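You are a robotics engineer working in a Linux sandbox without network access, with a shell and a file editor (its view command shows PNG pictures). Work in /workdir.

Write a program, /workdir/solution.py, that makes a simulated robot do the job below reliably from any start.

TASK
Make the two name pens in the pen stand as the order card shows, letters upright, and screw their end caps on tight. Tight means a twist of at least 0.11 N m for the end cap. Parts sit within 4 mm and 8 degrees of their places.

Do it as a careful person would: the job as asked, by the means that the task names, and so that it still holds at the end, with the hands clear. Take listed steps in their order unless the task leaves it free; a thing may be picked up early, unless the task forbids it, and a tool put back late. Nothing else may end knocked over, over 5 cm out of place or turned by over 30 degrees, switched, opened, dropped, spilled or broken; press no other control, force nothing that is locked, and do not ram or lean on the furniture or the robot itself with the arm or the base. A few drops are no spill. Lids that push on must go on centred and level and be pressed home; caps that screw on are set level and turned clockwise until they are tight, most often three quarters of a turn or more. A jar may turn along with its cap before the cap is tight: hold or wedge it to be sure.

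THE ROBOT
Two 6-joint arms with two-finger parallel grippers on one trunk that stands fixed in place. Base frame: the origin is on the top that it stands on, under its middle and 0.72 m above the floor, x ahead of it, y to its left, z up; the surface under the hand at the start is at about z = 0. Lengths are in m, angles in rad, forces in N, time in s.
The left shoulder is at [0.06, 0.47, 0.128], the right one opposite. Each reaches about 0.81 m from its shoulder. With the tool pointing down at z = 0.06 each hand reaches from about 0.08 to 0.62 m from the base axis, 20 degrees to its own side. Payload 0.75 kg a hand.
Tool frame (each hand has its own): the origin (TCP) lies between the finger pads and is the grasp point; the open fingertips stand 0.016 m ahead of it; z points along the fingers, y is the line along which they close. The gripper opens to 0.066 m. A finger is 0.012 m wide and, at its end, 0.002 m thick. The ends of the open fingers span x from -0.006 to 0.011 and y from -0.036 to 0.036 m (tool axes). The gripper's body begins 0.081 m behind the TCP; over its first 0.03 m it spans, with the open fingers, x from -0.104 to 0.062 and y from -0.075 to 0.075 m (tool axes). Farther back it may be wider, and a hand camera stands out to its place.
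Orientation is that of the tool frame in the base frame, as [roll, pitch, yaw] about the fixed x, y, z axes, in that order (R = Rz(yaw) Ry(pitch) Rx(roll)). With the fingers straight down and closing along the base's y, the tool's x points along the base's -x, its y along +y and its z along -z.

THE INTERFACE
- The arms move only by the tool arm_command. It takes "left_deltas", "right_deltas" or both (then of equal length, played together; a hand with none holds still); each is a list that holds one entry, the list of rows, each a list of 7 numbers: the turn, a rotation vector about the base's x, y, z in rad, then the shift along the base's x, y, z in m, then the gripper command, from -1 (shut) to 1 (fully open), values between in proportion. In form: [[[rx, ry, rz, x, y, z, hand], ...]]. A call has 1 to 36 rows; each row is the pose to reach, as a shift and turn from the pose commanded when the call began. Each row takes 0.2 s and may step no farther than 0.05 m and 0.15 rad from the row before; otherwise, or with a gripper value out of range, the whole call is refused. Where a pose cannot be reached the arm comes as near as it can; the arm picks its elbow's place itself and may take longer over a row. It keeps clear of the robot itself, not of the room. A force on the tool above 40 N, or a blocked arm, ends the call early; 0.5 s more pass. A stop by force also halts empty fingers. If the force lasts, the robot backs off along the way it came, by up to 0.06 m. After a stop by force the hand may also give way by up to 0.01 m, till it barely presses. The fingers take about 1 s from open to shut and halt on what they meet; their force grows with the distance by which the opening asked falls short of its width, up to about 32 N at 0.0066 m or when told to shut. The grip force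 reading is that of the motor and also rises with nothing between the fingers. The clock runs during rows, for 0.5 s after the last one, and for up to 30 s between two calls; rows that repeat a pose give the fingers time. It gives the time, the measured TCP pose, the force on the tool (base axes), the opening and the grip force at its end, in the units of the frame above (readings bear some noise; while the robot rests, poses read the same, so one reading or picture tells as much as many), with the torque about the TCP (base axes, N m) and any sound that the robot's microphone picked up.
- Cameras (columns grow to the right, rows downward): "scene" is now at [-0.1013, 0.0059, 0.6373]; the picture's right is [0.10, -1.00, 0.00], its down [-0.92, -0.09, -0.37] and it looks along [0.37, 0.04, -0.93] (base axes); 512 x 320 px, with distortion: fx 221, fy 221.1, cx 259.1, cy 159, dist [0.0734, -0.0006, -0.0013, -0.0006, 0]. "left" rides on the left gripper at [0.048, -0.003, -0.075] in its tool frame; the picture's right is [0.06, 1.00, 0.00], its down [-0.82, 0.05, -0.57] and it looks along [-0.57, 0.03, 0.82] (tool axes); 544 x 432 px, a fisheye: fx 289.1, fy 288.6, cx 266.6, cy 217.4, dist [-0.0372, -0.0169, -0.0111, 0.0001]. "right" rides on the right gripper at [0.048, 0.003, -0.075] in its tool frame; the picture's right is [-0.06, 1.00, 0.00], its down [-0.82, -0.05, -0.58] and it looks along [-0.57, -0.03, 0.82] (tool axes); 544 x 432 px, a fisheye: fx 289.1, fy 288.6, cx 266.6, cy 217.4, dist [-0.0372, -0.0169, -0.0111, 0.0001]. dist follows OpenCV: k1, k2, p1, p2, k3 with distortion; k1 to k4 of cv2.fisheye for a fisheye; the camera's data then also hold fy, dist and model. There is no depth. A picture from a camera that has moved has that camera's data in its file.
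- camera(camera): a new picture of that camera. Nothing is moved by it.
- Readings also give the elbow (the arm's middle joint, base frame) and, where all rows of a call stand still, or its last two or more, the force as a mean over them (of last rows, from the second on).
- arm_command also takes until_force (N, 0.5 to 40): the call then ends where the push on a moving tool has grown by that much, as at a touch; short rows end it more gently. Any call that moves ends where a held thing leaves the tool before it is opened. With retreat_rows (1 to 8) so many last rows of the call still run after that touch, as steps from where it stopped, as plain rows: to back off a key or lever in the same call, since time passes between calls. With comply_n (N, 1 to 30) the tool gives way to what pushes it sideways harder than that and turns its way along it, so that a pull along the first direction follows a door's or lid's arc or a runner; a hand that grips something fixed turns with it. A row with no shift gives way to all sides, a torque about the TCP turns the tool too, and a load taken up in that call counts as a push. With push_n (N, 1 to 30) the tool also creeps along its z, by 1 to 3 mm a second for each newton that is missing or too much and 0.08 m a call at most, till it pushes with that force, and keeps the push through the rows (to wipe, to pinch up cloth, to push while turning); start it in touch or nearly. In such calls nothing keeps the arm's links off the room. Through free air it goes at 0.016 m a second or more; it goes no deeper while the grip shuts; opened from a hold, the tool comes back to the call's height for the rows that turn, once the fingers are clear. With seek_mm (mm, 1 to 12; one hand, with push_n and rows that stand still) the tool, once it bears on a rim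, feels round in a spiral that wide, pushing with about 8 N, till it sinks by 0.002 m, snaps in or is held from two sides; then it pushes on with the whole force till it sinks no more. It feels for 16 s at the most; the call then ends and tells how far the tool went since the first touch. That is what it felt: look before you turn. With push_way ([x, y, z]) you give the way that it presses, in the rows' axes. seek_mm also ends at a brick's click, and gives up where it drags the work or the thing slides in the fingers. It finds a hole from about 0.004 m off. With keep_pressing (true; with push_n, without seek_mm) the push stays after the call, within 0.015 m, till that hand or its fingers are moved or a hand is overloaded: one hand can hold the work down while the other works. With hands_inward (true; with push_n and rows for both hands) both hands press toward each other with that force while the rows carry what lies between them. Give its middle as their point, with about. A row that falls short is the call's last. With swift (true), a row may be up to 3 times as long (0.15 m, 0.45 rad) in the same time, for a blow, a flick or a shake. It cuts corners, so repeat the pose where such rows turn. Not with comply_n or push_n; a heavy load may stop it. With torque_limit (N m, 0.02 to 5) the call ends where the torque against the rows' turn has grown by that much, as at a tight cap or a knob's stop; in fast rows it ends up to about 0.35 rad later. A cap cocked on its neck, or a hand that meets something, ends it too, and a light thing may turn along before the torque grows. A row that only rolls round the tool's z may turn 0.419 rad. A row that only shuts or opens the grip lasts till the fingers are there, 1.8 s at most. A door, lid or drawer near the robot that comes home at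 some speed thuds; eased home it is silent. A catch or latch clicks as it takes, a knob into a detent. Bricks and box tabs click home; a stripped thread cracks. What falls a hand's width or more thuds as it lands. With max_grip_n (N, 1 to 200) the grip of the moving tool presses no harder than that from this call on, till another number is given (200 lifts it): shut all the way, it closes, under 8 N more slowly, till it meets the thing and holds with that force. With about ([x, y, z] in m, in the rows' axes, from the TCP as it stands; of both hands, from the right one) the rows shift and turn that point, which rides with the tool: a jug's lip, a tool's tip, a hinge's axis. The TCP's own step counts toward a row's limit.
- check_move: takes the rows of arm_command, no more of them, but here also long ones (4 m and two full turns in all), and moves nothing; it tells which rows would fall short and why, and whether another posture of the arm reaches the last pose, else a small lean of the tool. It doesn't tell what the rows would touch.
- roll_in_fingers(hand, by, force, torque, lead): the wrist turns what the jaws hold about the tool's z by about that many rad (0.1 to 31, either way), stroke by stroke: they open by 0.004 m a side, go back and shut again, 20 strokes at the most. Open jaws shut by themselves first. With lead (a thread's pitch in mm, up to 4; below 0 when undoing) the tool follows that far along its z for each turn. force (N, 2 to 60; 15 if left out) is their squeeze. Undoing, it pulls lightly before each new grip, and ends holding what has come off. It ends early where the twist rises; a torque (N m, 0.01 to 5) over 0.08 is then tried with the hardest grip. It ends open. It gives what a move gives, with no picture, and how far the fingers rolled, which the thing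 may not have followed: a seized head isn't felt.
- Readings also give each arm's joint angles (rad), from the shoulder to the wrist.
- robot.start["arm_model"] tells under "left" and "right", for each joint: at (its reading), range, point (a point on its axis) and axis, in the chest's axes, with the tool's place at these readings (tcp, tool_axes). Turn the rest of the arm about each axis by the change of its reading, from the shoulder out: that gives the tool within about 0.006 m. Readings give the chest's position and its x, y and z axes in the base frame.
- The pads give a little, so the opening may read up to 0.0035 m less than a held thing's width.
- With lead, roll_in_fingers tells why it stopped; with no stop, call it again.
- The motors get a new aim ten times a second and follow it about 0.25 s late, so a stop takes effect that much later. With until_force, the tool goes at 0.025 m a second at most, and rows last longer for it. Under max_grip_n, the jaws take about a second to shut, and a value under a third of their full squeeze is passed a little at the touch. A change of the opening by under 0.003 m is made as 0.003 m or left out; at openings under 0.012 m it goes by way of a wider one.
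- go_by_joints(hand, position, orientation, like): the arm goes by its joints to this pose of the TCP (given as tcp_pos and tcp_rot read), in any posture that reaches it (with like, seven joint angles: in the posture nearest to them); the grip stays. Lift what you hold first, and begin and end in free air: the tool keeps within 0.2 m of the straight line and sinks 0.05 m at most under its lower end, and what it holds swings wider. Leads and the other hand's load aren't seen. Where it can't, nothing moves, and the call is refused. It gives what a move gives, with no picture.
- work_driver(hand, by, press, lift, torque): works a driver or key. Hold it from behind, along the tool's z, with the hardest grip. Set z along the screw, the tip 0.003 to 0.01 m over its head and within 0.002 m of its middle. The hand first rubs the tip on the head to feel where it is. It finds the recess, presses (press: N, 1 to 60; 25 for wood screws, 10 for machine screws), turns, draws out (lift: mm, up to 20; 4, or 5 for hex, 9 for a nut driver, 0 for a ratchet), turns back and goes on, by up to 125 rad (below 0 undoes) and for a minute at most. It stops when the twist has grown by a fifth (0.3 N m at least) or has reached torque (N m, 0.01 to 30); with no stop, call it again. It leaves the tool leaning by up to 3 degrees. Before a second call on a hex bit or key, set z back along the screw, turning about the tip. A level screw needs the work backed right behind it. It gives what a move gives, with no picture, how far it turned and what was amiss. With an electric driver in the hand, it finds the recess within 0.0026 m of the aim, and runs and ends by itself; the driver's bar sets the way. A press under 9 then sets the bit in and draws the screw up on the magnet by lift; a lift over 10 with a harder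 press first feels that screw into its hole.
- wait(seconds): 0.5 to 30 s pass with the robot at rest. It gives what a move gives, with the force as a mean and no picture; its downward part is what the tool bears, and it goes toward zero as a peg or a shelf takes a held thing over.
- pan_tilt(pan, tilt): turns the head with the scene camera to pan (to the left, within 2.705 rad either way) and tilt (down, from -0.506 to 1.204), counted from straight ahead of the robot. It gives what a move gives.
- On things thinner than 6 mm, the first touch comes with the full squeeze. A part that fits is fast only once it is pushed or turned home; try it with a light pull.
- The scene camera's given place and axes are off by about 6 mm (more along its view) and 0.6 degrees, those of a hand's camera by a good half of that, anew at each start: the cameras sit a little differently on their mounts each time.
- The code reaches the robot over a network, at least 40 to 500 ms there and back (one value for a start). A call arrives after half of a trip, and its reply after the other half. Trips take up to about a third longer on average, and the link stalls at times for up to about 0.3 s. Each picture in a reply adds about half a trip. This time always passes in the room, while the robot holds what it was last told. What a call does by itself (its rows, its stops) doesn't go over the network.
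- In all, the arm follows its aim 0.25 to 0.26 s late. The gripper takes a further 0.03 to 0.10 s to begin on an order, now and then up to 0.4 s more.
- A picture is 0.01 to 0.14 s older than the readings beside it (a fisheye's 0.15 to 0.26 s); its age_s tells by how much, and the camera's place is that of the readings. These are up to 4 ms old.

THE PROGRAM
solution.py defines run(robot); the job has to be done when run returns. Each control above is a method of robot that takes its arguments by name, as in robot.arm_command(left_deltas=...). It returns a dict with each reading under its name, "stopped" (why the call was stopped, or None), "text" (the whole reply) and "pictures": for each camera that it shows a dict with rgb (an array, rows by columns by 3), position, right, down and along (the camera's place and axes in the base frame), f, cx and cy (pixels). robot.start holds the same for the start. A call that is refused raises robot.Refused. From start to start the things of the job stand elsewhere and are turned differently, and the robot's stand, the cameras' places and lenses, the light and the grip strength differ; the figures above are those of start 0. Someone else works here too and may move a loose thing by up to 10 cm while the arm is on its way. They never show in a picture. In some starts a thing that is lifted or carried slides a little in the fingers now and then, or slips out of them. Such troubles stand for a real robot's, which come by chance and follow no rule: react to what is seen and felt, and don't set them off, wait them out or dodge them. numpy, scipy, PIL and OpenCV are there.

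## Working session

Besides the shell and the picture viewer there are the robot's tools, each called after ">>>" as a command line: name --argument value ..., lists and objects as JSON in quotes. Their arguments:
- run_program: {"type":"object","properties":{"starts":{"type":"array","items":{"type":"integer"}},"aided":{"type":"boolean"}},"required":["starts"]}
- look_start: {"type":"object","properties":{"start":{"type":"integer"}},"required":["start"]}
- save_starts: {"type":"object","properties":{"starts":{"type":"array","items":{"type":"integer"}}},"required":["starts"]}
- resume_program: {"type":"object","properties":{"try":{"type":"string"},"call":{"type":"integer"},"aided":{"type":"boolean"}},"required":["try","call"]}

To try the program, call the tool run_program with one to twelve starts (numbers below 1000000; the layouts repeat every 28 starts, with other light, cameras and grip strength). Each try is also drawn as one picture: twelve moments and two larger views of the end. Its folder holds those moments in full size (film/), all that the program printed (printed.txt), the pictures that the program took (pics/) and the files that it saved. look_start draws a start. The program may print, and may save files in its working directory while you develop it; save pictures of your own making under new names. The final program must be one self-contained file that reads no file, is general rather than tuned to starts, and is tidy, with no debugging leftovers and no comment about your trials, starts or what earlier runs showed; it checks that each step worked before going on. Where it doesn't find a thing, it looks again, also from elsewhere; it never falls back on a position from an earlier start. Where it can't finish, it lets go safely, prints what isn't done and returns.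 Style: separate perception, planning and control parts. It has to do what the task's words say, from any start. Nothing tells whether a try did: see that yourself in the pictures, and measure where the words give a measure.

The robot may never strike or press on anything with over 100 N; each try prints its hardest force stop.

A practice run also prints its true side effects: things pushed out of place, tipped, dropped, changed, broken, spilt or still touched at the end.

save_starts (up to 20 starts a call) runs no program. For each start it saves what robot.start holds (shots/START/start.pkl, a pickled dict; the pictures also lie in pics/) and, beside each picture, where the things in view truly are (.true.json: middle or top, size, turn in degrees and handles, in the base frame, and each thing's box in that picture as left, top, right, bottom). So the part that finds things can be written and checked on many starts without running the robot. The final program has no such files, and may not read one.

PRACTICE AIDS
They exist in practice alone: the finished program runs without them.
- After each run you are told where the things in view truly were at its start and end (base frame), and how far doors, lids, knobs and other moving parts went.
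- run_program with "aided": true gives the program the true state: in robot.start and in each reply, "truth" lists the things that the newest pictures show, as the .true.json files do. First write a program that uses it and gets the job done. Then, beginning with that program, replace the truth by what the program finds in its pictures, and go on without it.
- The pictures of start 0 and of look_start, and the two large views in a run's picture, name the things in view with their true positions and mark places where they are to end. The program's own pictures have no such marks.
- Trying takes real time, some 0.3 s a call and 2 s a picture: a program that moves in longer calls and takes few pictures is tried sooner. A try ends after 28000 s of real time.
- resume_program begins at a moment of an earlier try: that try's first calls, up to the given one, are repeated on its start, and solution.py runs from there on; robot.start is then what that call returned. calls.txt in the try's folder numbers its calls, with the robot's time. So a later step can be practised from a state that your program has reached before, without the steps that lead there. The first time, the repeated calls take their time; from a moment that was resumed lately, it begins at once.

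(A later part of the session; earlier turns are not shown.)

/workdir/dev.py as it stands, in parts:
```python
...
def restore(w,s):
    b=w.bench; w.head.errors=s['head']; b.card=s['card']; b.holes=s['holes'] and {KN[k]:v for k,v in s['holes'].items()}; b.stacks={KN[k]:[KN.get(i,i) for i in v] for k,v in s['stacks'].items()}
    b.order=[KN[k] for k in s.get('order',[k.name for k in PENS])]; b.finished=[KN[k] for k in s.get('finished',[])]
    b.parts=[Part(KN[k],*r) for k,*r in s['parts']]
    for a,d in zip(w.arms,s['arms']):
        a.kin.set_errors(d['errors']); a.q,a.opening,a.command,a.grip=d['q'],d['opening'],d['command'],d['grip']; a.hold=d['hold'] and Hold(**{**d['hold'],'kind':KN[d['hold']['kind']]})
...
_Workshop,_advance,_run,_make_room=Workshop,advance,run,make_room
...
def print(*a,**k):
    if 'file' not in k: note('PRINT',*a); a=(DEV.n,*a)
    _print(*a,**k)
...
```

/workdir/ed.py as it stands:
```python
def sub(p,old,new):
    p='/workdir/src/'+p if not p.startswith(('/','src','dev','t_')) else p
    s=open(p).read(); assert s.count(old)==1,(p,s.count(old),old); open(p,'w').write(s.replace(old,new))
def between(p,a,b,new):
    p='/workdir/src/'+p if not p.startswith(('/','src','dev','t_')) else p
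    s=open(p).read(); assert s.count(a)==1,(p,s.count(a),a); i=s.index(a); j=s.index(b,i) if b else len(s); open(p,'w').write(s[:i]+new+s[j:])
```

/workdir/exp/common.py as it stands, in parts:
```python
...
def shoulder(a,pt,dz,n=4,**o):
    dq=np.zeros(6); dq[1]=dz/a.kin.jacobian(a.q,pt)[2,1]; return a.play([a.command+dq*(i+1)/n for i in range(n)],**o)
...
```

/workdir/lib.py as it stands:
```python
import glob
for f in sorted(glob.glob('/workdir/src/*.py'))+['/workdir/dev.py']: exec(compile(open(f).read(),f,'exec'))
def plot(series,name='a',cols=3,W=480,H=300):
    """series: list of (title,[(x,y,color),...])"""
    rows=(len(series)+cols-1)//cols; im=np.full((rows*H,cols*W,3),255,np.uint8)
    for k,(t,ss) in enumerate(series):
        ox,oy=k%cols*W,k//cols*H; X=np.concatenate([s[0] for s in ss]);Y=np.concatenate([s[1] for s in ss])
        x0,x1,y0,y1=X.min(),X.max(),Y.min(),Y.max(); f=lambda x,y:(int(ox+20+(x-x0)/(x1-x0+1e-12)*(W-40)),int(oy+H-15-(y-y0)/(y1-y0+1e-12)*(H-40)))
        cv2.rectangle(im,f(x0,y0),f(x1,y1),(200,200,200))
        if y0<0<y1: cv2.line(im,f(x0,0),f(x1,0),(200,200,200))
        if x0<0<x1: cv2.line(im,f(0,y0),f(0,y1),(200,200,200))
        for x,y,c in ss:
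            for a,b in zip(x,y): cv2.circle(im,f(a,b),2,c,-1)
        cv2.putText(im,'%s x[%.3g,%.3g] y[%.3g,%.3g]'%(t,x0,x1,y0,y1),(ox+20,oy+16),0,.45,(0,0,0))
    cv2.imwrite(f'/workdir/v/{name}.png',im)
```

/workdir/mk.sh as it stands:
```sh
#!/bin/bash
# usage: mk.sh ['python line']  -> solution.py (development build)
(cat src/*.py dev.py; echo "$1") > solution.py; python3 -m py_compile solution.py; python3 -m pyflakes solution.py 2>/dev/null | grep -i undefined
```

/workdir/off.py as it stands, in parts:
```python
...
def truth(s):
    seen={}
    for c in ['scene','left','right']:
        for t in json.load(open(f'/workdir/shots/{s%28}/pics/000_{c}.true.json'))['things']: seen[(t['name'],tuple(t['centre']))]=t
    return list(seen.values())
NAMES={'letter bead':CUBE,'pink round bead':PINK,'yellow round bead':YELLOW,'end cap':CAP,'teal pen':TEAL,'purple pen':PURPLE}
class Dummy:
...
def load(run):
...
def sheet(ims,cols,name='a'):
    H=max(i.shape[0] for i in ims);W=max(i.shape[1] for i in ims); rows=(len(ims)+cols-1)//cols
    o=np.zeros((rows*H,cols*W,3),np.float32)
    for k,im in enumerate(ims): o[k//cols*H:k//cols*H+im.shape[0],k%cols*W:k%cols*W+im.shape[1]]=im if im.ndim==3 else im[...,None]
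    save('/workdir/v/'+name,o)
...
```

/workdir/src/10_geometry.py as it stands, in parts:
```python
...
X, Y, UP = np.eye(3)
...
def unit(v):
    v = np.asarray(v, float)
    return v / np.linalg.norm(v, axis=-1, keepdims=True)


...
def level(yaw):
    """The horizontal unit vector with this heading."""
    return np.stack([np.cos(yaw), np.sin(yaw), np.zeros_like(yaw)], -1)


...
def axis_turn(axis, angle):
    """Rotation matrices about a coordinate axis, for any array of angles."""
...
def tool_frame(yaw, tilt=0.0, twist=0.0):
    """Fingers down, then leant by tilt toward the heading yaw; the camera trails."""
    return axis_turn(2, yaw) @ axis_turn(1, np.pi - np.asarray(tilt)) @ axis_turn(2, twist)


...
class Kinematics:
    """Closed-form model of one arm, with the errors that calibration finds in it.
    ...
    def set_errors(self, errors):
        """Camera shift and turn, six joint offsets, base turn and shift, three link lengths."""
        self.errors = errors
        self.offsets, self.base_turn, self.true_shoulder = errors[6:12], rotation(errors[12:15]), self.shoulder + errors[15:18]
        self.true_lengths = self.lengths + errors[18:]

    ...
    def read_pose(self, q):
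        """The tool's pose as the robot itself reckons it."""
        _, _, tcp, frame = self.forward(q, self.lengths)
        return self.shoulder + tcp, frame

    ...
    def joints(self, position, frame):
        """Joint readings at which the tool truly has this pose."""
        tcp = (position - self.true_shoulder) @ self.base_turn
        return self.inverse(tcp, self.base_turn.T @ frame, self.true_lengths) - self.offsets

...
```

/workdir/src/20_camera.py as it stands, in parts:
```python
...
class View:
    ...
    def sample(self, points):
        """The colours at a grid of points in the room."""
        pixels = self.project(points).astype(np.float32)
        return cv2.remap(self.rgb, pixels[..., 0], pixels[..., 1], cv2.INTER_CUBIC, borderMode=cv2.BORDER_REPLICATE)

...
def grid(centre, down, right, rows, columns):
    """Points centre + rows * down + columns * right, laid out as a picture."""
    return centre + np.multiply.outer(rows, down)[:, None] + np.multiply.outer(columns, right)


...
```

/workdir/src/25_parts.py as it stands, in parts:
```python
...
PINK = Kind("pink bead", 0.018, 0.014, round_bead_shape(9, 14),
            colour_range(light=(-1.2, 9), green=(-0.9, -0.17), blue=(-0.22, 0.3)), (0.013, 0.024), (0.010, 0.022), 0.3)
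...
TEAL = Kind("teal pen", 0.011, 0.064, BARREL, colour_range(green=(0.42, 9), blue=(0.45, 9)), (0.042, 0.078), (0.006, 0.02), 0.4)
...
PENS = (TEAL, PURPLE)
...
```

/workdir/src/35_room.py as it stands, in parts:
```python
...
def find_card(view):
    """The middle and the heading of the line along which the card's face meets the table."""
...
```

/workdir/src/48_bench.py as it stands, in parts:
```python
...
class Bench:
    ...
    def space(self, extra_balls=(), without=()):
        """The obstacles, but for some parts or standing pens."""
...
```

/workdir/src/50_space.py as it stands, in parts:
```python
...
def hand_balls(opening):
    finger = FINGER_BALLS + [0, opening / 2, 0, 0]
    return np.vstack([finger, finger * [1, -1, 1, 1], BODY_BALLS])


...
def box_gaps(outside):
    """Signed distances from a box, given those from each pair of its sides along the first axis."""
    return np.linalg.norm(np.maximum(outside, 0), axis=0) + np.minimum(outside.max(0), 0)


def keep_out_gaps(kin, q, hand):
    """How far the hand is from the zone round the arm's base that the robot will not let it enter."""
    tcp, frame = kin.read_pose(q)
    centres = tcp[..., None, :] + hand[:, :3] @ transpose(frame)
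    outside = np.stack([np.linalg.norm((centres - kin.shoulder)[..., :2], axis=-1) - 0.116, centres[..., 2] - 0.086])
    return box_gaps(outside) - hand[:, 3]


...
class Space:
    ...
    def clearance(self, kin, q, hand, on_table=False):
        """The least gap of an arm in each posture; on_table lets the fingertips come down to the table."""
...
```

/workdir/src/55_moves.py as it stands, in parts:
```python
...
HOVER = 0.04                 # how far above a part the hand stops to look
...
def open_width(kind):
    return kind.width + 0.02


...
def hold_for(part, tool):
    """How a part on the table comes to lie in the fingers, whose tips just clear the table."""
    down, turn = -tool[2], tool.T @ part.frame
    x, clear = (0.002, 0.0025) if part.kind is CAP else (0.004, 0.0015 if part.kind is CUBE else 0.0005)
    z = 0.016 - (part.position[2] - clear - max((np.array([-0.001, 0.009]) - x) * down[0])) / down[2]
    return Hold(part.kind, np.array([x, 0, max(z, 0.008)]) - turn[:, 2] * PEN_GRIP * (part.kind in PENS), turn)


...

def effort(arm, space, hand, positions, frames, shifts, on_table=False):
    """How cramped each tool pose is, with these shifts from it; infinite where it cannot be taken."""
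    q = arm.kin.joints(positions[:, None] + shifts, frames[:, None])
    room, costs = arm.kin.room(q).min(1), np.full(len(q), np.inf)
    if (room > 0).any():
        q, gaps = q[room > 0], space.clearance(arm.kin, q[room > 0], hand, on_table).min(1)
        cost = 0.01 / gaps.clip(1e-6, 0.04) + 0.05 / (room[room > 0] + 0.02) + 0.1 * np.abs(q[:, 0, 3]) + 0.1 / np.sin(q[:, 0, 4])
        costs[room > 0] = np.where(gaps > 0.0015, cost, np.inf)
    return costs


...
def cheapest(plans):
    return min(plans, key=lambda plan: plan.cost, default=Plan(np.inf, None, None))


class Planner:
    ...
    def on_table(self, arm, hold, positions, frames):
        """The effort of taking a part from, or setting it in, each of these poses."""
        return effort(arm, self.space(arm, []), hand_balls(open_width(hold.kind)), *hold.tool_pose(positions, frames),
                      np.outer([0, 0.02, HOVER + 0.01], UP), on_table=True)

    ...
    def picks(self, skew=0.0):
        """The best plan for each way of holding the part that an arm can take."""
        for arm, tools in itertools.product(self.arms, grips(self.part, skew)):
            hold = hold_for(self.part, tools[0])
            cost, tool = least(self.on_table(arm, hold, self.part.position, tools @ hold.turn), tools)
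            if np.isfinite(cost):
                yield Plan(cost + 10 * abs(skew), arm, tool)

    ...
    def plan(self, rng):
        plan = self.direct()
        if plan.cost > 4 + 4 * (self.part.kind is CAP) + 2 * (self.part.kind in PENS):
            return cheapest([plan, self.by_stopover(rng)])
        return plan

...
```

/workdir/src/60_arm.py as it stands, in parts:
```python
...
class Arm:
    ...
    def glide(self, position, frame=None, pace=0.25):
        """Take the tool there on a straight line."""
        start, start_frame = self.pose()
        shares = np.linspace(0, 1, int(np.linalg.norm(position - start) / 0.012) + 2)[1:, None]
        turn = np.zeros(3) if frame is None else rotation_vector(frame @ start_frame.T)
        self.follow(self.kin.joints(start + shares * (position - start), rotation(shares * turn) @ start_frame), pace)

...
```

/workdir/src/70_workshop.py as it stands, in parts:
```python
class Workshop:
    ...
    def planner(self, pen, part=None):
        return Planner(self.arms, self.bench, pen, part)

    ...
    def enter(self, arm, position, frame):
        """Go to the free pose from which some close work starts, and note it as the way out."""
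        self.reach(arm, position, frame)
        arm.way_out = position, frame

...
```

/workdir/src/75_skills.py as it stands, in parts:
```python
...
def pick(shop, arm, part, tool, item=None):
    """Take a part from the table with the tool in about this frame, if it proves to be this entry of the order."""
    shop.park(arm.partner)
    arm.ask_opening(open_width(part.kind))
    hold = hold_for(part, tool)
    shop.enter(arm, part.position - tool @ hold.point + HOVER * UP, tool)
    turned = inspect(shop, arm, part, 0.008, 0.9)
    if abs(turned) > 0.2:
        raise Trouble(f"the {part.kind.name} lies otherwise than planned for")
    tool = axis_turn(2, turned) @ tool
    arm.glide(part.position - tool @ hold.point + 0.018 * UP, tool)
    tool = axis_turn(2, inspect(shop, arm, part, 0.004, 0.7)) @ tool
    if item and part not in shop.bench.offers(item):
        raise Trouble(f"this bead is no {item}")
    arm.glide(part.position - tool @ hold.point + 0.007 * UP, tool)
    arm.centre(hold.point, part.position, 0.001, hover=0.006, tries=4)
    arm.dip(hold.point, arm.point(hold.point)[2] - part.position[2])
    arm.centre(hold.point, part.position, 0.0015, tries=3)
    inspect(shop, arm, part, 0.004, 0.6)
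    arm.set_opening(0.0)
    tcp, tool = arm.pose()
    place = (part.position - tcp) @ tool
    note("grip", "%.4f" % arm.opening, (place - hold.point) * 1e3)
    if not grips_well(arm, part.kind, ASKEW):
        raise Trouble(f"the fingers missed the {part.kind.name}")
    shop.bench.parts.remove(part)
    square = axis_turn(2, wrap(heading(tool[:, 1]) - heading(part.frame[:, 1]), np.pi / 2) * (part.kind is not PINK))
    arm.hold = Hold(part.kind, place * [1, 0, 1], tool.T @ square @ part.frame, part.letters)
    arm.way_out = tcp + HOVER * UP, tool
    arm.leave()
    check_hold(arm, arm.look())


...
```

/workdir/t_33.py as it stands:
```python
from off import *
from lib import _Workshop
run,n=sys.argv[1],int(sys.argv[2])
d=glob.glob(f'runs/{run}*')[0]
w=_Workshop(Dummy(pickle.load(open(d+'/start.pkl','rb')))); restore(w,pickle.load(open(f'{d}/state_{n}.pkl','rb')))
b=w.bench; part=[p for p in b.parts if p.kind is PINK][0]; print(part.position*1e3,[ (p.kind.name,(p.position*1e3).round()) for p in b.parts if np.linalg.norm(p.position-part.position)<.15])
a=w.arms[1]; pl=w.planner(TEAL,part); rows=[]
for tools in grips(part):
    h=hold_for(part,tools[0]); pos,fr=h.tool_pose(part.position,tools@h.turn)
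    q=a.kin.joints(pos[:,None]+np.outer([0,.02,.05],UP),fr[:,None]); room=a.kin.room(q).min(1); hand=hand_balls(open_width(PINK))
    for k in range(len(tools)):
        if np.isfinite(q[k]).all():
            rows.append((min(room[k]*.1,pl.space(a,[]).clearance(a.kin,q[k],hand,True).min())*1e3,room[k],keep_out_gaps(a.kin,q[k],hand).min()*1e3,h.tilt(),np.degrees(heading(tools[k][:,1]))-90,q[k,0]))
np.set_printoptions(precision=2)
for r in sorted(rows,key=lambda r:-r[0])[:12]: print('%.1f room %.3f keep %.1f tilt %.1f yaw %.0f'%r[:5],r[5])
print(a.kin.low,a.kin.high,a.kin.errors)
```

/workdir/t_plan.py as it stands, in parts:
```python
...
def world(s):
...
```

```bash
cd /workdir && cat > t_probe.py <<'E'
from off import *
from lib import _Workshop
d='runs/050_start33'; w=_Workshop(Dummy(pickle.load(open(d+'/start.pkl','rb')))); kin=w.arms[1].kin
P=pickle.load(open('runs/052_start33/probe.pkl','rb')); rows=[]
for op,az,tilt,dyaw,z,r,txt in P:
    if r>0.207 or 'body' not in txt: continue
    tool=tool_frame(np.radians(az+dyaw),tilt); p=r*level(np.radians(az))+z*UP; hand=hand_balls(op); c=p+hand[:,:3]@tool.T
    rows.append((op,az,tilt,dyaw,z,r,c,hand))
print(len(rows))
def gaps(c,hand,R,H): return box_gaps(np.stack([np.linalg.norm(c[:,:2],axis=1)-R,c[:,2]-H]))-hand[:,3]
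for op,az,tilt,dyaw,z,r,c,hand in sorted(rows,key=lambda x:x[2])[::3]:
    g=gaps(c,hand,.116,.086); k=g.argmin(); print('op %.3f az %.0f tilt %.2f dyaw %4.0f z %.0f r %.0f  gap %.1f ball'%(op,az,tilt,dyaw,z*1e3,r*1e3,g[k]*1e3),(hand[k]*1e3).round(),'at r %.0f z %.0f'%(np.linalg.norm(c[k,:2])*1e3,c[k,2]*1e3), 'body gap %.1f'%(g[26:].min()*1e3))
from scipy.optimize import minimize
def G(x): return np.array([np.minimum(gaps(c[:26],h[:26],x[0],x[1]).min(),gaps(c[26:],h[26:],x[2],x[3]).min()) for *_,c,h in rows])
best=min((minimize(lambda x:np.abs(G(x)).mean(),np.array([.1,.07,.11,.08])+np.random.normal(0,.01,4),method='Nelder-Mead') for _ in range(8)),key=lambda r:r.fun)
print(best.x*1e3,best.fun*1e3,np.percentile(G(best.x),[0,5,25,50,75,95,100])*1e3)
E
python3 t_probe.py
```

```text
0 140
0 op 0.046 az 46 tilt -0.80 dyaw   39 z 26 r 136  gap -8.8 ball [ 7. 24. 14.  2.] at r 110 z 22 body gap 29.6
0 op 0.034 az 53 tilt -0.78 dyaw  -54 z 27 r 140  gap -2.5 ball [  9. -22.  -4.   7.] at r 121 z 36 body gap 14.0
0 op 0.046 az 77 tilt -0.74 dyaw  -26 z 9 r 120  gap -20.9 ball [  7. -24.  14.   2.] at r 98 z 4 body gap 12.7
0 op 0.034 az 69 tilt -0.71 dyaw  -12 z 15 r 116  gap -19.0 ball [  7. -19.  14.   2.] at r 100 z 9 body gap 14.4
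0 op 0.034 az 57 tilt -0.71 dyaw  -17 z 7 r 119  gap -17.6 ball [  7. -19.  14.   2.] at r 101 z 1 body gap 9.4
0 op 0.046 az 22 tilt -0.68 dyaw   27 z 21 r 134  gap -7.0 ball [ 7. 24. 14.  2.] at r 111 z 15 body gap 27.9
0 op 0.034 az 67 tilt -0.65 dyaw  -35 z 23 r 130  gap -10.1 ball [  7. -19.  14.   2.] at r 108 z 17 body gap 20.2
0 op 0.046 az 41 tilt -0.62 dyaw   61 z 25 r 150  gap -4.4 ball [ 14.  37. -40.  15.] at r 127 z 66 body gap 7.8
0 op 0.034 az 23 tilt -0.61 dyaw   71 z 9 r 162  gap -4.4 ball [ 12.  62. -92.  21.] at r 132 z 92 body gap -4.4
0 op 0.034 az 54 tilt -0.57 dyaw   44 z 9 r 129  gap -12.9 ball [ 14.  31. -40.  15.] at r 118 z 50 body gap -0.7
0 op 0.046 az 37 tilt -0.56 dyaw   62 z 11 r 154  gap -2.8 ball [ 14.  37. -40.  15.] at r 128 z 52 body gap -1.6
0 op 0.046 az 61 tilt -0.53 dyaw  -73 z 31 r 157  gap -5.8 ball [ 14. -37. -40.  15.] at r 125 z 72 body gap 5.3
0 op 0.034 az 50 tilt -0.51 dyaw  -43 z 22 r 143  gap -0.9 ball [ 14. -31. -40.  15.] at r 130 z 64 body gap 14.4
0 op 0.034 az 76 tilt -0.48 dyaw    1 z 20 r 113  gap -16.7 ball [ 7. 19. 14.  2.] at r 102 z 11 body gap 14.9
0 op 0.046 az 72 tilt -0.48 dyaw   47 z 11 r 139  gap -11.6 ball [ 14.  37. -40.  15.] at r 119 z 53 body gap -1.1
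0 op 0.034 az 85 tilt -0.45 dyaw  -53 z 15 r 137  gap -13.5 ball [ 14. -31. -40.  15.] at r 117 z 57 body gap -3.2
0 op 0.046 az 60 tilt -0.42 dyaw   80 z 30 r 158  gap -8.4 ball [ 14.  37. -40.  15.] at r 123 z 72 body gap 1.8
0 op 0.046 az 44 tilt -0.38 dyaw    7 z 8 r 116  gap -14.2 ball [ 7. 24. 14.  2.] at r 104 z -2 body gap 2.8
0 op 0.046 az 45 tilt -0.37 dyaw   -2 z 69 r 130  gap 1.8 ball [  7. -24.  14.   2.] at r 120 z 59 body gap 60.6
0 op 0.046 az 77 tilt -0.33 dyaw   66 z 24 r 151  gap -13.0 ball [ 14.  37. -40.  15.] at r 118 z 67 body gap 3.5
0 op 0.034 az 67 tilt -0.32 dyaw   80 z 24 r 162  gap -0.9 ball [ 14.  31. -62.  18.] at r 133 z 88 body gap 0.9
0 op 0.034 az 48 tilt -0.29 dyaw  -49 z 61 r 147  gap -1.3 ball [ 11. -26. -19.  10.] at r 125 z 83 body gap 45.0
0 op 0.046 az 76 tilt -0.26 dyaw  -32 z 47 r 136  gap -11.6 ball [ 14. -37. -40.  15.] at r 117 z 89 body gap 33.2
0 op 0.034 az 39 tilt -0.23 dyaw  -57 z 31 r 161  gap 2.0 ball [ 14. -31. -40.  15.] at r 133 z 73 body gap 16.2
0 op 0.046 az 56 tilt -0.22 dyaw  -49 z 18 r 160  gap -0.5 ball [ 14. -37. -40.  15.] at r 131 z 60 body gap 6.3
0 op 0.034 az 65 tilt -0.21 dyaw   37 z 18 r 138  gap -13.9 ball [ 14.  31. -40.  15.] at r 117 z 60 body gap 3.7
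0 op 0.046 az 56 tilt -0.21 dyaw   56 z 9 r 157  gap -6.6 ball [ 14.  37. -40.  15.] at r 124 z 51 body gap -5.8
0 op 0.034 az 71 tilt -0.19 dyaw  -49 z 8 r 160  gap -3.8 ball [ 12. -62. -92.  21.] at r 125 z 101 body gap -3.8
0 op 0.046 az 73 tilt -0.17 dyaw   73 z 14 r 172  gap -0.1 ball [ 12.  62. -92.  21.] at r 116 z 107 body gap -0.1
0 op 0.034 az 74 tilt -0.15 dyaw  -40 z 28 r 148  gap -7.7 ball [ 14. -31. -40.  15.] at r 123 z 70 body gap 14.3
0 op 0.034 az 61 tilt -0.12 dyaw    9 z 15 r 128  gap -13.5 ball [ 14.  31. -62.  18.] at r 121 z 78 body gap 2.4
0 op 0.034 az 76 tilt -0.10 dyaw  -33 z 24 r 146  gap -9.4 ball [ 14. -31. -62.  18.] at r 124 z 87 body gap 10.3
0 op 0.046 az 29 tilt -0.08 dyaw    4 z 42 r 133  gap -6.1 ball [ 14.  37. -40.  15.] at r 125 z 83 body gap 28.2
0 op 0.046 az 23 tilt -0.07 dyaw   18 z 6 r 163  gap -7.4 ball [ 51.   0. -84.  16.] at r 121 z 93 body gap -7.4
0 op 0.034 az 35 tilt -0.05 dyaw   23 z 23 r 150  gap -3.8 ball [ 14.  31. -62.  18.] at r 130 z 86 body gap 7.6
0 op 0.046 az 20 tilt -0.03 dyaw   77 z 20 r 166  gap -6.8 ball [ 14.  37. -62.  18.] at r 127 z 82 body gap 4.3
0 op 0.046 az 53 tilt -0.01 dyaw  -65 z 19 r 169  gap -4.1 ball [ 14. -37. -62.  18.] at r 130 z 82 body gap 4.6
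0 op 0.034 az 53 tilt 0.02 dyaw  -45 z 7 r 173  gap -5.9 ball [ 12. -62. -92.  21.] at r 124 z 99 body gap -5.9
0 op 0.046 az 47 tilt 0.03 dyaw  -78 z 14 r 166  gap -7.2 ball [ 14. -37. -62.  18.] at r 127 z 76 body gap -1.3
0 op 0.034 az 55 tilt 0.04 dyaw   -2 z 17 r 143  gap -5.1 ball [ 14. -31. -62.  18.] at r 129 z 78 body gap -3.3
0 op 0.034 az 71 tilt 0.09 dyaw   21 z 14 r 165  gap -8.9 ball [ 51.   0. -84.  16.] at r 113 z 93 body gap -8.9
0 op 0.034 az 57 tilt 0.10 dyaw   -8 z 15 r 170  gap -8.3 ball [ 51.   0. -84.  16.] at r 112 z 94 body gap -8.3
0 op 0.046 az 73 tilt 0.11 dyaw   17 z 23 r 151  gap -10.3 ball [ 14.  37. -62.  18.] at r 124 z 83 body gap -1.0
0 op 0.046 az 55 tilt 0.14 dyaw   51 z 5 r 174  gap -12.4 ball [ 12.  62. -92.  21.] at r 113 z 95 body gap -12.4
0 op 0.046 az 63 tilt 0.16 dyaw   68 z 60 r 155  gap -5.9 ball [ 11.  32. -19.  10.] at r 120 z 77 body gap 40.3
0 op 0.046 az 30 tilt 0.17 dyaw   62 z 63 r 162  gap -0.6 ball [ 14.  37. -40.  15.] at r 120 z 100 body gap 42.0
0 op 0.034 az 46 tilt 0.19 dyaw   68 z 9 r 194  gap -6.6 ball [ 12.  62. -92.  21.] at r 126 z 97 body gap -6.6
0 [106.4 101.6 111.9  83. ] 4.009982894838769 [-14.8  -9.4  -3.9  -0.    3.2   8.1  11.6]
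```

```bash
cd /workdir && cat >> t_probe.py <<'E'
print('----')
def pts(op):
    P=[]
    for back in np.linspace(0,.075,16):
        hx=.005+.33*min(back,.06); 
        for x in np.linspace(-hx,hx,3)+.004:
            for out in (0,.002+.45*min(back,.05)):
                P+= [[x,s*(op/2+out),.016-back] for s in (1,-1)]
    return np.array(P)
R2=[]
for op,az,tilt,dyaw,z,r,c,hand in rows:
    tool=tool_frame(np.radians(az+dyaw),tilt); R2.append((r*level(np.radians(az))+z*UP+pts(op)@tool.T,c[26:],hand[26:,3]))
F=np.array([x[0] for x in R2]); B=np.array([x[1] for x in R2]); br=R2[0][2]
C=np.array([x[6] for x in rows]); cr=rows[0][7][:,3]
def dist(c,x):
    cyl=box_gaps(np.stack([np.linalg.norm(c[...,:2],axis=-1)-x[0],c[...,2]-x[1]]))
    box=box_gaps(np.stack([np.abs(c[...,0])-x[2],np.abs(c[...,1])-x[3],np.abs(c[...,2]-(x[4]+x[5])/2)-(x[5]-x[4])/2]))-x[6]
    return np.minimum(cyl,box)
def G(x): return np.minimum(dist(F,x).min(1),(dist(B,x)-br+x[7]).min(1))
def G2(x): return np.minimum((dist(C[:,:26],x)-cr[:26]).min(1),(dist(B,x)-br+x[7]).min(1))
from scipy.optimize import least_squares
for g in (G,G2):
  best=min((least_squares(g,np.array([.1,.05,.08,.08,.02,.07,.01,0])+np.random.normal(0,.012,8),loss='soft_l1',f_scale=.002,x_scale=.01) for _ in range(25)),key=lambda r:r.cost)
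  print(best.x*1e3,np.percentile(g(best.x),[0,5,25,50,75,95,100])*1e3)
E
python3 t_probe.py | sed -n '/----/,$p'
```

```text
0 ----
0 [ 91.3  64.9 267.2 188.1  21.8 102.4 -39.7  35.8] [-0.6 -0.5 -0.4 -0.1  0.3  0.9  1.5]
0 [101.7  79.7  48.8  35.4 124.8  17.1  79.1  -2.8] [-10.1  -5.4  -2.    0.3   1.7   4.9   9.5]
```

```bash
cd /workdir && cat > t_near.py <<'E'
from off import *
out=[]
for s in range(28):
    for t in truth(s):
        if t['name'] in NAMES and 'pen' not in t['name']:
            c=np.array(t['centre'][:2]); b=np.array([.06,.47*np.sign(c[1])]); d=np.linalg.norm(c-b)
            if d<.17: out.append((round(d*1e3),s,t['name'],round(np.degrees(np.arctan2(-(c-b)[1]*np.sign(c[1]),(c-b)[0]))),t['yaw']))
for o in sorted(out): print(o)
E
python3 t_near.py
```

```text
0 (123, 5, 'pink round bead', 59, 38.0)
0 (127, 7, 'letter bead', 36, -119.0)
0 (127, 26, 'letter bead', 78, -155.0)
0 (132, 27, 'end cap', 57, 30.0)
0 (136, 3, 'letter bead', 70, 19.0)
0 (145, 3, 'letter bead', -19, 28.0)
0 (148, 23, 'letter bead', -22, -61.0)
0 (150, 17, 'pink round bead', 40, 86.0)
0 (150, 21, 'letter bead', 29, -11.0)
0 (158, 4, 'letter bead', 8, 130.0)
0 (159, 16, 'pink round bead', 42, 135.0)
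```

```bash
cd /workdir && python3 - <<'E'
from ed import *
sub('50_space.py','''    outside = np.stack([np.linalg.norm((centres - kin.shoulder)[..., :2], axis=-1) - 0.116, centres[..., 2] - 0.086])
''','''    radius = np.minimum(0.103 + 0.45 * centres[..., 2], 0.116)
    outside = np.stack([np.linalg.norm((centres - kin.shoulder)[..., :2], axis=-1) - radius, centres[..., 2] - 0.086])
''')
sub('55_moves.py','''def effort(arm,''','''def way_up(arm, places):
    """The way by which the hand leaves these places on the table: upward, and near its base also outward."""
    outward = (places - arm.kin.shoulder) * [1, 1, 0]
    return UP + unit(outward) * np.interp(np.linalg.norm(outward, axis=-1, keepdims=True), (0.14, 0.17), (0.5, 0))


def effort(arm,''')
sub('55_moves.py','''                      np.outer([0, 0.02, HOVER + 0.01], UP), on_table=True)''','''                      np.array([[0], [0.02], [HOVER + 0.01]]) * way_up(arm, positions)[..., None, :], on_table=True)''')
sub('75_skills.py','''    hold = hold_for(part, tool)
    shop.enter(arm, part.position - tool @ hold.point + HOVER * UP, tool)''','''    hold, up = hold_for(part, tool), way_up(arm, part.position)
    shop.enter(arm, part.position - tool @ hold.point + HOVER * up, tool)''')
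sub('75_skills.py','''tool @ hold.point + 0.018 * UP, tool)''','''tool @ hold.point + 0.018 * up, tool)''')
sub('75_skills.py','''    arm.glide(part.position - tool @ hold.point + 0.007 * UP, tool)''','''    arm.glide(part.position - tool @ hold.point + 0.007 * up, tool)''')
sub('75_skills.py','''arm.way_out = tcp + HOVER * UP, tool''','''arm.way_out = tcp + HOVER * up, tool''')
E
cat > t_near2.py <<'E'
from t_plan import *
for s in (5,7,26,27,3,23,17,21):
    w=world(s); b=w.bench; rng=np.random.default_rng(s)
    for part in b.parts:
        if part.kind not in PENS and min(np.linalg.norm(part.position-x) for x in b.bases)<.151:
            res=[]
            for k in range(16):
                for a in w.arms: a.kin.set_errors(rng.normal(0,1,21)*Kinematics.ERROR_SPREAD*np.repeat([1,1,1,.8,.6,.5,.5],3))
                pl=w.planner(TEAL,part); p=cheapest(pl.picks())
                if p.cost>4: p=cheapest([p]+[x for skew in (-.3,-.15,.15,.3) for x in pl.picks(skew)])
                res.append(p.cost)
            print(s,part.kind.name,np.sort(res))
E
python3 t_near2.py
```

```text
0 5 pink bead [1.3 1.3 1.4 1.4 1.4 1.4 1.4 1.4 1.4 1.5 2.9 3.2 3.7 inf inf inf]
0 7 letter bead [1.  1.  1.  1.  1.  1.  1.  1.  1.  1.  1.1 1.1 1.2 1.3 1.7 2.1]
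0 26 letter bead [1.1 1.1 1.1 1.1 1.1 1.2 1.3 1.4 2.5 4.5 5.3 5.4 inf inf inf inf]
0 27 end cap [0.8 0.8 0.8 0.8 0.8 0.8 0.9 0.9 1.1 1.1 1.3 1.4 1.7 1.8 3.7 inf]
0 3 letter bead [0.5 0.5 0.6 0.6 0.6 0.6 0.6 0.6 0.6 0.6 0.6 0.7 0.7 0.7 0.8 1.3]
0 3 letter bead [0.7 0.7 0.7 0.7 0.7 0.7 0.7 0.7 0.8 0.8 0.8 0.8 1.  1.  1.3 2.6]
0 23 letter bead [0.5 0.5 0.5 0.5 0.5 0.5 0.5 0.5 0.5 0.5 0.6 0.7 0.7 0.8 0.8 1.2]
0 17 pink bead [0.5 0.5 0.5 0.5 0.5 0.5 0.5 0.5 0.5 0.5 0.5 0.6 0.6 0.6 0.6 0.7]
0 21 letter bead [0.5 0.5 0.5 0.5 0.5 0.5 0.5 0.6 0.6 0.6 0.6 0.6 0.6 0.6 1.2 1.6]
```

```bash
cd /workdir && cat > t_near3.py <<'E'
from off import *
from lib import _Workshop
E=[];R=[]
for d in sorted(glob.glob('runs/049*')+glob.glob('runs/050*')):
    w=_Workshop(Dummy(pickle.load(open(d+'/start.pkl','rb')))); restore(w,pickle.load(open(sorted(glob.glob(f'{d}/state_*.pkl'))[0],'rb')))
    for a in w.arms:
        s=-np.sign(a.kin.shoulder[1]); az=np.radians(56)*s; base=a.kin.shoulder*[1,1,0]; p=base+.125*level(az)+.012*UP; r=[]
        for tilt in (-.7,-.3):
            q=a.kin.joints(p,tool_frame(az,tilt)); x=a.kin.read_pose(q)[0]; r+=[np.linalg.norm((x-base)[:2])*1e3-125,x[2]*1e3-12]
        E.append(a.kin.errors); R.append(r)
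E=np.array(E); pickle.dump(E,open('errors.pkl','wb')); np.set_printoptions(precision=1)
print(E.mean(0)*1e3,'\n',E.std(0)*1e3); R=np.array(R); print(np.sort(R[:,0]),'\n',np.sort(R[:,1]),'\n',np.sort(R[:,2]))
E
python3 t_near3.py
```

```text
0 [-0.2  0.8 -0.1 -2.   0.9 -0.3  0.5 -0.1 -1.3  1.4  0.6 -2.5  1.   0.4  0.1  0.   0.3  0.2  0.3  0.4 -0.5] 
 [ 3.2  1.8  3.9  4.2  2.8  2.8  8.3  5.9  5.  29.5 25.6 43.9  3.   6.4  2.4  0.9  1.1  0.6  0.5  0.4  0.3]
0 [-8.6 -8.5 -8.4 -4.5 -4.4 -2.8 -2.7 -1.7 -1.3 -1.  -0.8 -0.7 -0.6  0.1  0.4  0.6  1.2  1.7  1.8  1.9  2.   2.1  2.2  2.4  2.7  2.9  3.   3.4  4.   7.7] 
 [-6.7 -4.9 -4.3 -4.2 -3.7 -3.6 -3.6 -3.2 -2.9 -2.8 -2.4 -2.3 -2.2 -2.1 -1.5 -0.9 -0.6 -0.2  0.1  0.4  0.5  0.9  1.2  1.6  1.9  2.9  3.6  5.5  6.3  6.9] 
 [-10.8  -9.8  -9.7  -6.2  -5.3  -3.3  -3.2  -2.   -1.1  -1.   -0.7  -0.7   0.1   0.1   0.5   1.3   1.4   2.1   2.5   2.6   2.9   3.1   3.1   3.5   3.6   3.8   4.    4.6   5.2   9.6]
```

```bash
cd /workdir && sed -i 's/for k in range(16):/for e in pickle.load(open("errors.pkl","rb")):/; s/a.kin.set_errors(rng.*/a.kin.set_errors(e)/; s/np.sort(res))/np.sort(res)[-10:])/; s/(5,7,26,27,3,23,17,21)/(5,7,26,27,3)/' t_near2.py && python3 t_near2.py; python3 t_33.py 050_start33 310 | head -4; grep -n "plan\|Trouble\|grip\|hold" runs/050_start34/log.txt | sed -n '/^[0-9]*:1[5-9][0-9] /p'
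```

```text
0 5 pink bead [1.7 1.8 1.9 2.2 2.5 3.2 9.  inf inf inf]
0 7 letter bead [1.1 1.2 1.4 1.4 1.5 1.7 2.1 2.2 2.6 inf]
0 26 letter bead [1.4 1.5 1.7 2.  2.2 2.6 3.5 4.  4.3 inf]
0 27 end cap [1.1 1.1 1.1 1.3 1.3 1.5 2.  2.1 2.2 2.7]
0 3 letter bead [0.6 0.6 0.6 0.6 0.7 0.7 0.7 0.7 0.7 0.8]
0 3 letter bead [0.8 0.8 0.8 0.8 0.8 0.8 0.9 1.  1.1 1.3]
0 [ 131.3 -366.5    7. ] [('pink bead', array([ 131., -366.,    7.]))]
0 -4.9 room 0.569 keep -4.9 tilt -0.7 yaw 60 [ 0.98  0.14  2.44  0.04  1.31 -0.08]
0 -4.9 room 0.518 keep -4.9 tilt -0.6 yaw 60 [ 0.98  0.05  2.49  0.04  1.24 -0.09]
0 -5.1 room 0.464 keep -5.1 tilt -0.5 yaw 60 [ 0.97 -0.03  2.54  0.04  1.17 -0.09]
27:160 plan letter bead T left 2.8 [0.381, 0.095, 0.008] True
31:174 grip 0.0139 [-0.2  0.1  1.7]
32:176 hold 0.58 [-0.1 -0.1 -0. ] -0.23
33:176 PRINT Trouble with the purple pen: the bead does not fit over its rod as it is held
35:181 hold 0.75 [-0.3 -0.  -0.2] -0.11
37:186 plan letter bead T right 1.1 [0.1, 0.064, 0.008] True
```

```bash
cd /workdir && cat > t_33.py <<'E'
from off import *
from lib import _Workshop
run,n=sys.argv[1],int(sys.argv[2])
d=glob.glob(f'runs/{run}*')[0]
w=_Workshop(Dummy(pickle.load(open(d+'/start.pkl','rb')))); restore(w,pickle.load(open(f'{d}/state_{n}.pkl','rb')))
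b=w.bench; part=[p for p in b.parts if p.kind is PINK][0]
a=w.arms[1]; pl=w.planner(TEAL,part)
for tilt in (-.9,-.8,-.7,-.5,-.3):
    tool=tool_frame(np.radians(60),tilt); h=hold_for(part,tool); pos=part.position-tool@h.point
    q=a.kin.joints(pos+np.outer([0,.02,.05],way_up(a,part.position)),tool); hand=hand_balls(open_width(PINK)); g=keep_out_gaps(a.kin,q,hand)
    print(tilt,h.point*1e3,g.min(1)*1e3,hand[g.argmin(1)]*1e3@np.diag([1,1,1,1]).tolist().__class__(np.eye(4)),pl.space(a,[]).clearance(a.kin,q,hand,True)*1e3,(a.kin.read_pose(q)[0]-b.bases[1])[0]*1e3)
print(pl.plan(w.rng))
E
python3 t_33.py 050_start33 310 | tr -d '\n' | sed 's/0 -0\./\n-0./g'
```

```text
-0.9 [ 4.   0.  11.8] [ 3.4  6.  21.3] [[  7.  -20.5  13.5   2.5] [  7.  -20.5  13.5   2.5] [  7.  -20.5  13.5   2.5]] [-13.9   6.   21.3] [ 64.4 111.5  16.2]
-0.8 [ 4.   0.  11.8] [ 3.4  5.5 20.8] [[  7.  -20.5  13.5   2.5] [  7.  -20.5  13.5   2.5] [  7.  -20.5  13.5   2.5]] [ 0.8  5.5 20.8] [ 64.  110.6  16.6]
-0.7 [ 4.   0.  11.7] [ 3.3  5.1 20.4] [[  8.  -22.    6.    4.5] [  7.  -20.5  13.5   2.5] [  7.  -20.5  13.5   2.5]] [ 3.3  5.1 20.4] [ 63.6 109.6  16.7]
-0.5 [ 4.   0.  11.3] [-0.2  5.4 19.9] [[  9.   24.   -4.    7. ] [  7.   20.5  13.5   2.5] [  7.  -20.5  13.5   2.5]] [-0.2  5.4 19.9] [ 62.9 107.4  16.6]
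-0.3 [ 4.   0.  10.7] [-4.7  4.5 19.4] [[ 14.   33.  -40.   15. ] [  8.  -22.    6.    4.5] [  8.   22.    6.    4.5]] [-4.7  4.5 19.4] [ 62.5 105.2  15.8]0 Plan(cost=np.float64(5.612097998452562), arm=<lib.Arm object at 0x7f4cccd35090>, tool=array([[-0.4, -0.9, -0.3],       [-0.7,  0.5, -0.6],       [ 0.6,  0. , -0.8]]), direct=False)
```

```bash
cd /workdir && ./mk.sh "RESUME=('050_start33',310);LIMIT=1"
```

```text
(no output)
```

>>> resume_program --try "050_start33" --call 310

```text
start 33: the program ran to its end; ended at 546 s after 58 calls; force stops 0; side effects: none; picture: runs/053_start33/film.png
truly, at the start (base frame, m): teal pen middle [0.195, -0.182, 0.006], turned 179.0 degrees; letter bead middle [0.275, 0.442, 0.008], turned -138.0 degrees; letter bead middle [0.245, 0.177, 0.008], turned -145.0 degrees; letter bead middle [0.184, 0.285, 0.008], turned -165.0 degrees; letter bead middle [0.479, 0.311, 0.008], turned 133.0 degrees; letter bead middle [0.448, 0.081, 0.008], turned 51.0 degrees; letter bead middle [0.425, 0.01, 0.008], turned 116.0 degrees; pink round bead middle [0.123, -0.364, 0.007], turned 38.0 degrees; purple pen middle [0.291, -0.23, 0.006], turned -179.0 degrees; yellow round bead middle [0.4, -0.148, 0.011], turned 112.0 degrees; letter bead middle [0.361, 0.165, 0.008], turned 141.0 degrees; letter bead middle [0.127, 0.14, 0.008], turned -49.0 degrees; letter bead middle [0.133, 0.212, 0.008], turned 179.0 degrees; letter bead middle [0.37, 0.036, 0.008], turned 20.0 degrees; yellow round bead middle [0.349, -0.076, 0.011], turned 15.0 degrees; end cap middle [0.14, -0.008, 0.007], turned 78.0 degrees
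truly, at the end (base frame, m): teal pen middle [0.274, 0.096, 0.099], turned -157.0 degrees; letter bead middle [0.277, 0.098, 0.151], turned -88.0 degrees; letter bead middle [0.275, 0.096, 0.106], turned -87.0 degrees; letter bead middle [0.275, 0.097, 0.121], turned -87.0 degrees; letter bead middle [0.277, 0.097, 0.136], turned 4.0 degrees; letter bead middle [0.274, 0.097, 0.091], turned 2.0 degrees; letter bead middle [0.279, 0.098, 0.166], turned 91.0 degrees; pink round bead middle [0.28, 0.098, 0.18], turned 21.0 degrees; purple pen middle [0.291, -0.23, 0.006], turned -179.0 degrees; yellow round bead middle [0.4, -0.148, 0.011], turned 112.0 degrees; letter bead middle [0.361, 0.165, 0.008], turned 141.0 degrees; letter bead middle [0.127, 0.14, 0.008], turned -49.0 degrees; letter bead middle [0.133, 0.212, 0.008], turned 179.0 degrees; letter bead middle [0.37, 0.036, 0.008], turned 20.0 degrees; yellow round bead middle [0.349, -0.076, 0.011], turned 15.0 degrees; end cap middle [0.14, -0.008, 0.007], turned 78.0 degrees
368 calls 368 t 545.9 real 78
```

```bash
cd /workdir && cat runs/053*/log.txt | cut -c1-200
```

```text
310 ===== teal pen pink bead t 0
310 plan pink bead right 5.6 [0.131, -0.366, 0.007] False
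315 inspect pink bead 0.50 [0.1 0.4 0. ] 0
317 inspect pink bead 0.51 [0.1 0.1 0. ] 0
325 inspect pink bead 0.49 [-0.   0.2  0. ] 0
326 grip 0.0150 [-0.7  0.4  3. ]
328 hold 0.70 [ 0.2 -0.1  0.1] -0.12
328 aside [ 120. -120.    7.]
331 hold 0.66 [ 0.2 -0.1  0.1] -0.13
336 plan pink bead left 1.0 [0.118, -0.124, 0.007] True
341 inspect pink bead 0.45 [0.4 0.6 0. ] 0
343 inspect pink bead 0.51 [ 0.2 -0.3  0. ] 0
347 inspect pink bead 0.39 [0.4 0.3 0. ] 0
348 grip 0.0150 [ 1.3 -0.4  1. ]
350 hold 0.74 [-0.3  0.2 -0.2] -0.23
356 hold 0.76 [-0.3  0.2 -0.1] -0.23
358 tip 0.71 [  9.3   4.3 147.6] [ 0.2 -0.   0. ]
359 over [-0.2  0.3  4.8]
360 dip [ 0.8 -1.4 -7.9]
361 low [ -0.4  -0.7 -17.6] 0.015000000000000017
368 stack 0.49 0.48 [9.5 4.  0. ] [-0.8 -0.1  0. ]
368 ===== teal pen end cap t 546
368 PRINT calls 368 t 545.9 real 78
```

```bash
cd /workdir && python3 - <<'E'
import glob,re,numpy as np
for f in sorted(glob.glob('runs/04[5-9]_*/log.txt')+glob.glob('runs/050*/log.txt')):
    out=[];first=True
    for l in open(f):
        m=re.match(r'(\d+) hold ([\d.]+) \[(.*)\] (.*)',l)
        if m and (np.linalg.norm(np.array(m[3].split(),float))>1.3 or float(m[2])<.42): out.append('%s:%s[%s]'%(m[1],m[2],' '.join(m[3].split())))
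        if ' plan ' in l: first=True
        m=re.match(r'(\d+) barrel \[(.*?)\] \[(.*?)\]',l)
        if m and first: out.append('B(%s|%s)'%(' '.join(m[2].split()),' '.join(m[3].split()[:2]))); first=False
    print(f[5:-8],' '.join(out))
E
```

```text
045_start7 
046_start7 
047_start2 B(-0.6 0.4 23.9|-0.3 -0.9)
048_start2 B(-0.2 -0.2 29.2|0. 0.)
049_start28 B(0.5 0.1 28.6|0.3 0.6) B(-0.1 1.3 27.1|-0.7 0.3)
049_start29 B(0.8 0.2 26.3|-0.1 -0.3) B(0.3 0.1 27.1|-0.2 -0.2) 288:0.67[-1.3 -0. -0.6]
049_start31 B(1.1 -0.4 28.9|-0.1 -0.1) B(-0.3 0.9 26.9|0.3 -0.1)
049_start32 B(-0.7 0. 26.5|0.3 -0.4) B(1.3 -0.8 27.5|-0.3 -0.1)
049_start35 B(1.2 0.2 30.3|-0.7 1.2) B(-0.3 1.5 29.6|-0.3 -0.1)
049_start53 B(1.1 0.1 29.9|0.2 -0.1) B(-0.4 -0.5 26.7|-0.1 -0.6)
050_start33 B(-1.1 0.6 27.1|-0.5 -0.3) B(0.4 0.3 28.7|-0.4 1.1)
050_start34 B(-0.1 0.9 26.6|-0.2 0.2) B(0.4 -0.3 26.9|-0.3 0.5)
050_start36 B(-0.5 -0.2 26.4|0.1 -0.3) 197:0.35[-0.5 0. -0.2] 337:0.40[-0.2 -0.2 -0.1] B(1.3 -0.4 25.9|0.2 -0.2)
050_start37 B(-1.9 0.7 26.5|0.4 0.4) 160:0.68[-1.2 0.1 -0.7] 166:0.53[-1.4 0.3 -0.7] B(-0.5 -0.3 29.5|0.6 0.6)
050_start38 B(-0.6 0.7 26.5|-0.2 0.2) B(-1.5 1.3 30.6|-0.3 -0.) 621:0.41[-0.1 0.3 -0.]
050_start39 B(0.1 0.7 28.8|-0.2 -0.3) B(0. 0.1 26.6|0.3 0.3)
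050_start40 B(-1.4 0.3 31.5|-0.5 -0.3) 200:0.63[-1.2 0.4 -0.7] B(1.5 -1.5 28.6|0.1 -0.2)
050_start41 B(-0.4 -0.6 29.9|-0.4 -0.1) B(-0.8 0.3 26.8|0.2 0.)
050_start81 B(-0.3 1. 26.8|-0.6 0.2) B(-2.1 -1.4 25.5|0.1 -0.)
```

```bash
cd /workdir && cat > t_card.py <<'E'
from off import *
from lib import _Workshop
ims=[]
for s in range(28):
    w=_Workshop(Dummy(pickle.load(open(f'shots/{s}/start.pkl','rb')))); v=w.first_view; c,yaw=find_card(v); A=axis_turn(2,yaw)@axis_turn(1,.17)
    im=v.sample(grid(c+A[:,2]*.14,-A[:,2],-A[:,1],np.linspace(-.14,.14,130),np.linspace(-.21,.21,195))); ims.append(im)
sheet(ims,7)
E
python3 t_card.py; cat src/49_calibration.py | grep -n "card\|holes"
```

```text
(no output)
```

View /workdir/v/a.png

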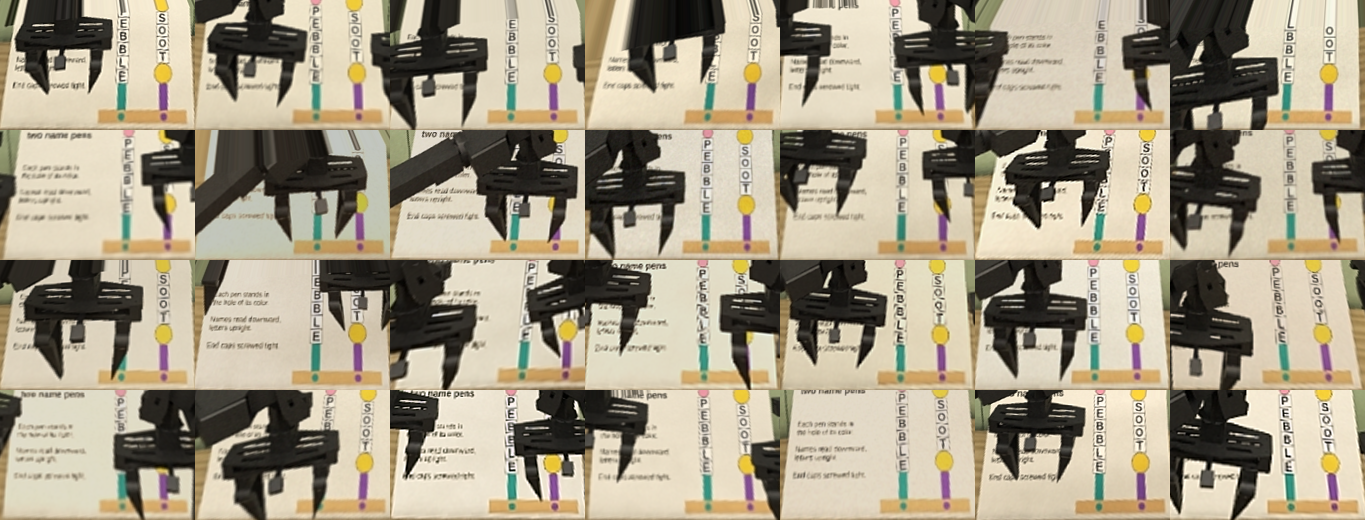

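```bash
cd /workdir && ls runs/050_start36 runs/050_start36/film | head -50; grep -n "torque\|stroke" runs/050_start36/log.txt | sed -n 1,28p | cut -c1-170
```

```text
runs/050_start36:
calls.txt
film
film.png
log.txt
looks
pics
plays.pkl
printed.txt
solution.py
start.pkl
state_136.pkl
state_153.pkl
state_185.pkl
state_220.pkl
state_250.pkl
state_286.pkl
state_323.pkl
state_357.pkl
state_398.pkl
state_538.pkl
state_571.pkl
state_604.pkl
state_635.pkl
state_666.pkl
state_705.pkl
state_738.pkl
state_770.pkl
state_82.pkl
steps.txt

runs/050_start36/film:
00_0s.png
01_33s.png
02_91s.png
03_131s.png
04_222s.png
05_316s.png
06_486s.png
07_666s.png
08_823s.png
09_964s.png
10_1191s.png
11_1376s.png
131:457 torque [-32.  -5.   0.]
135:467 torque [-26.  -7.   0.]
136:467 stroke 1.79 0.0130 [ 2.7 -2.2  1.7]
138:474 torque [-22. -17.   0.]
139:474 stroke 1.79 0.0124 [ 2.5 -2.7  1. ]
141:483 torque [-19.  -8.  -1.]
142:483 stroke 1.79 0.0130 [ 2.4 -3.4  1.5]
144:490 torque [-10.   8.   0.]
145:490 stroke 1.79 0.0124 [ 2.6 -4.9  1.8]
147:497 torque [-10.  10.   3.]
148:497 stroke 1.79 0.0130 [ 3.8 -6.1  2.7]
150:505 torque [-22.   8.  12.]
151:505 stroke 1.77 0.0124 [ 4.1 -6.2  3.7]
153:512 STOP stopped in row 3 (left hand): the torque grew by the amount asked; the commanded pose is now the measured one
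154:512 torque [-12.   0. -10.]
155:512 stroke -1.28 0.0124 [ 2.  -5.7  2.8]
157:521 STOP stopped in row 5 (left hand): the torque grew by the amount asked; the commanded pose is now the measured one
158:521 torque [10. 11. -3.]
159:521 stroke -0.51 0.0125 [ 1.  -5.7  2.6]
161:529 STOP stopped in row 3 (left hand): the torque grew by the amount asked; the commanded pose is now the measured one
162:529 torque [15.  2.  2.]
163:529 stroke -1.22 0.0125 [ 1.5 -6.2  2.6]
265:802 torque [  3. -14.   3.]
270:812 torque [ 23. -16.   3.]
271:812 stroke 1.79 0.0124 [-1.6  0.1  2.4]
274:821 torque [ -5. -10.  -3.]
275:821 stroke 1.79 0.0130 [-2.2 -0.8  2.4]
277:830 torque [ 31. -12.   2.]
```

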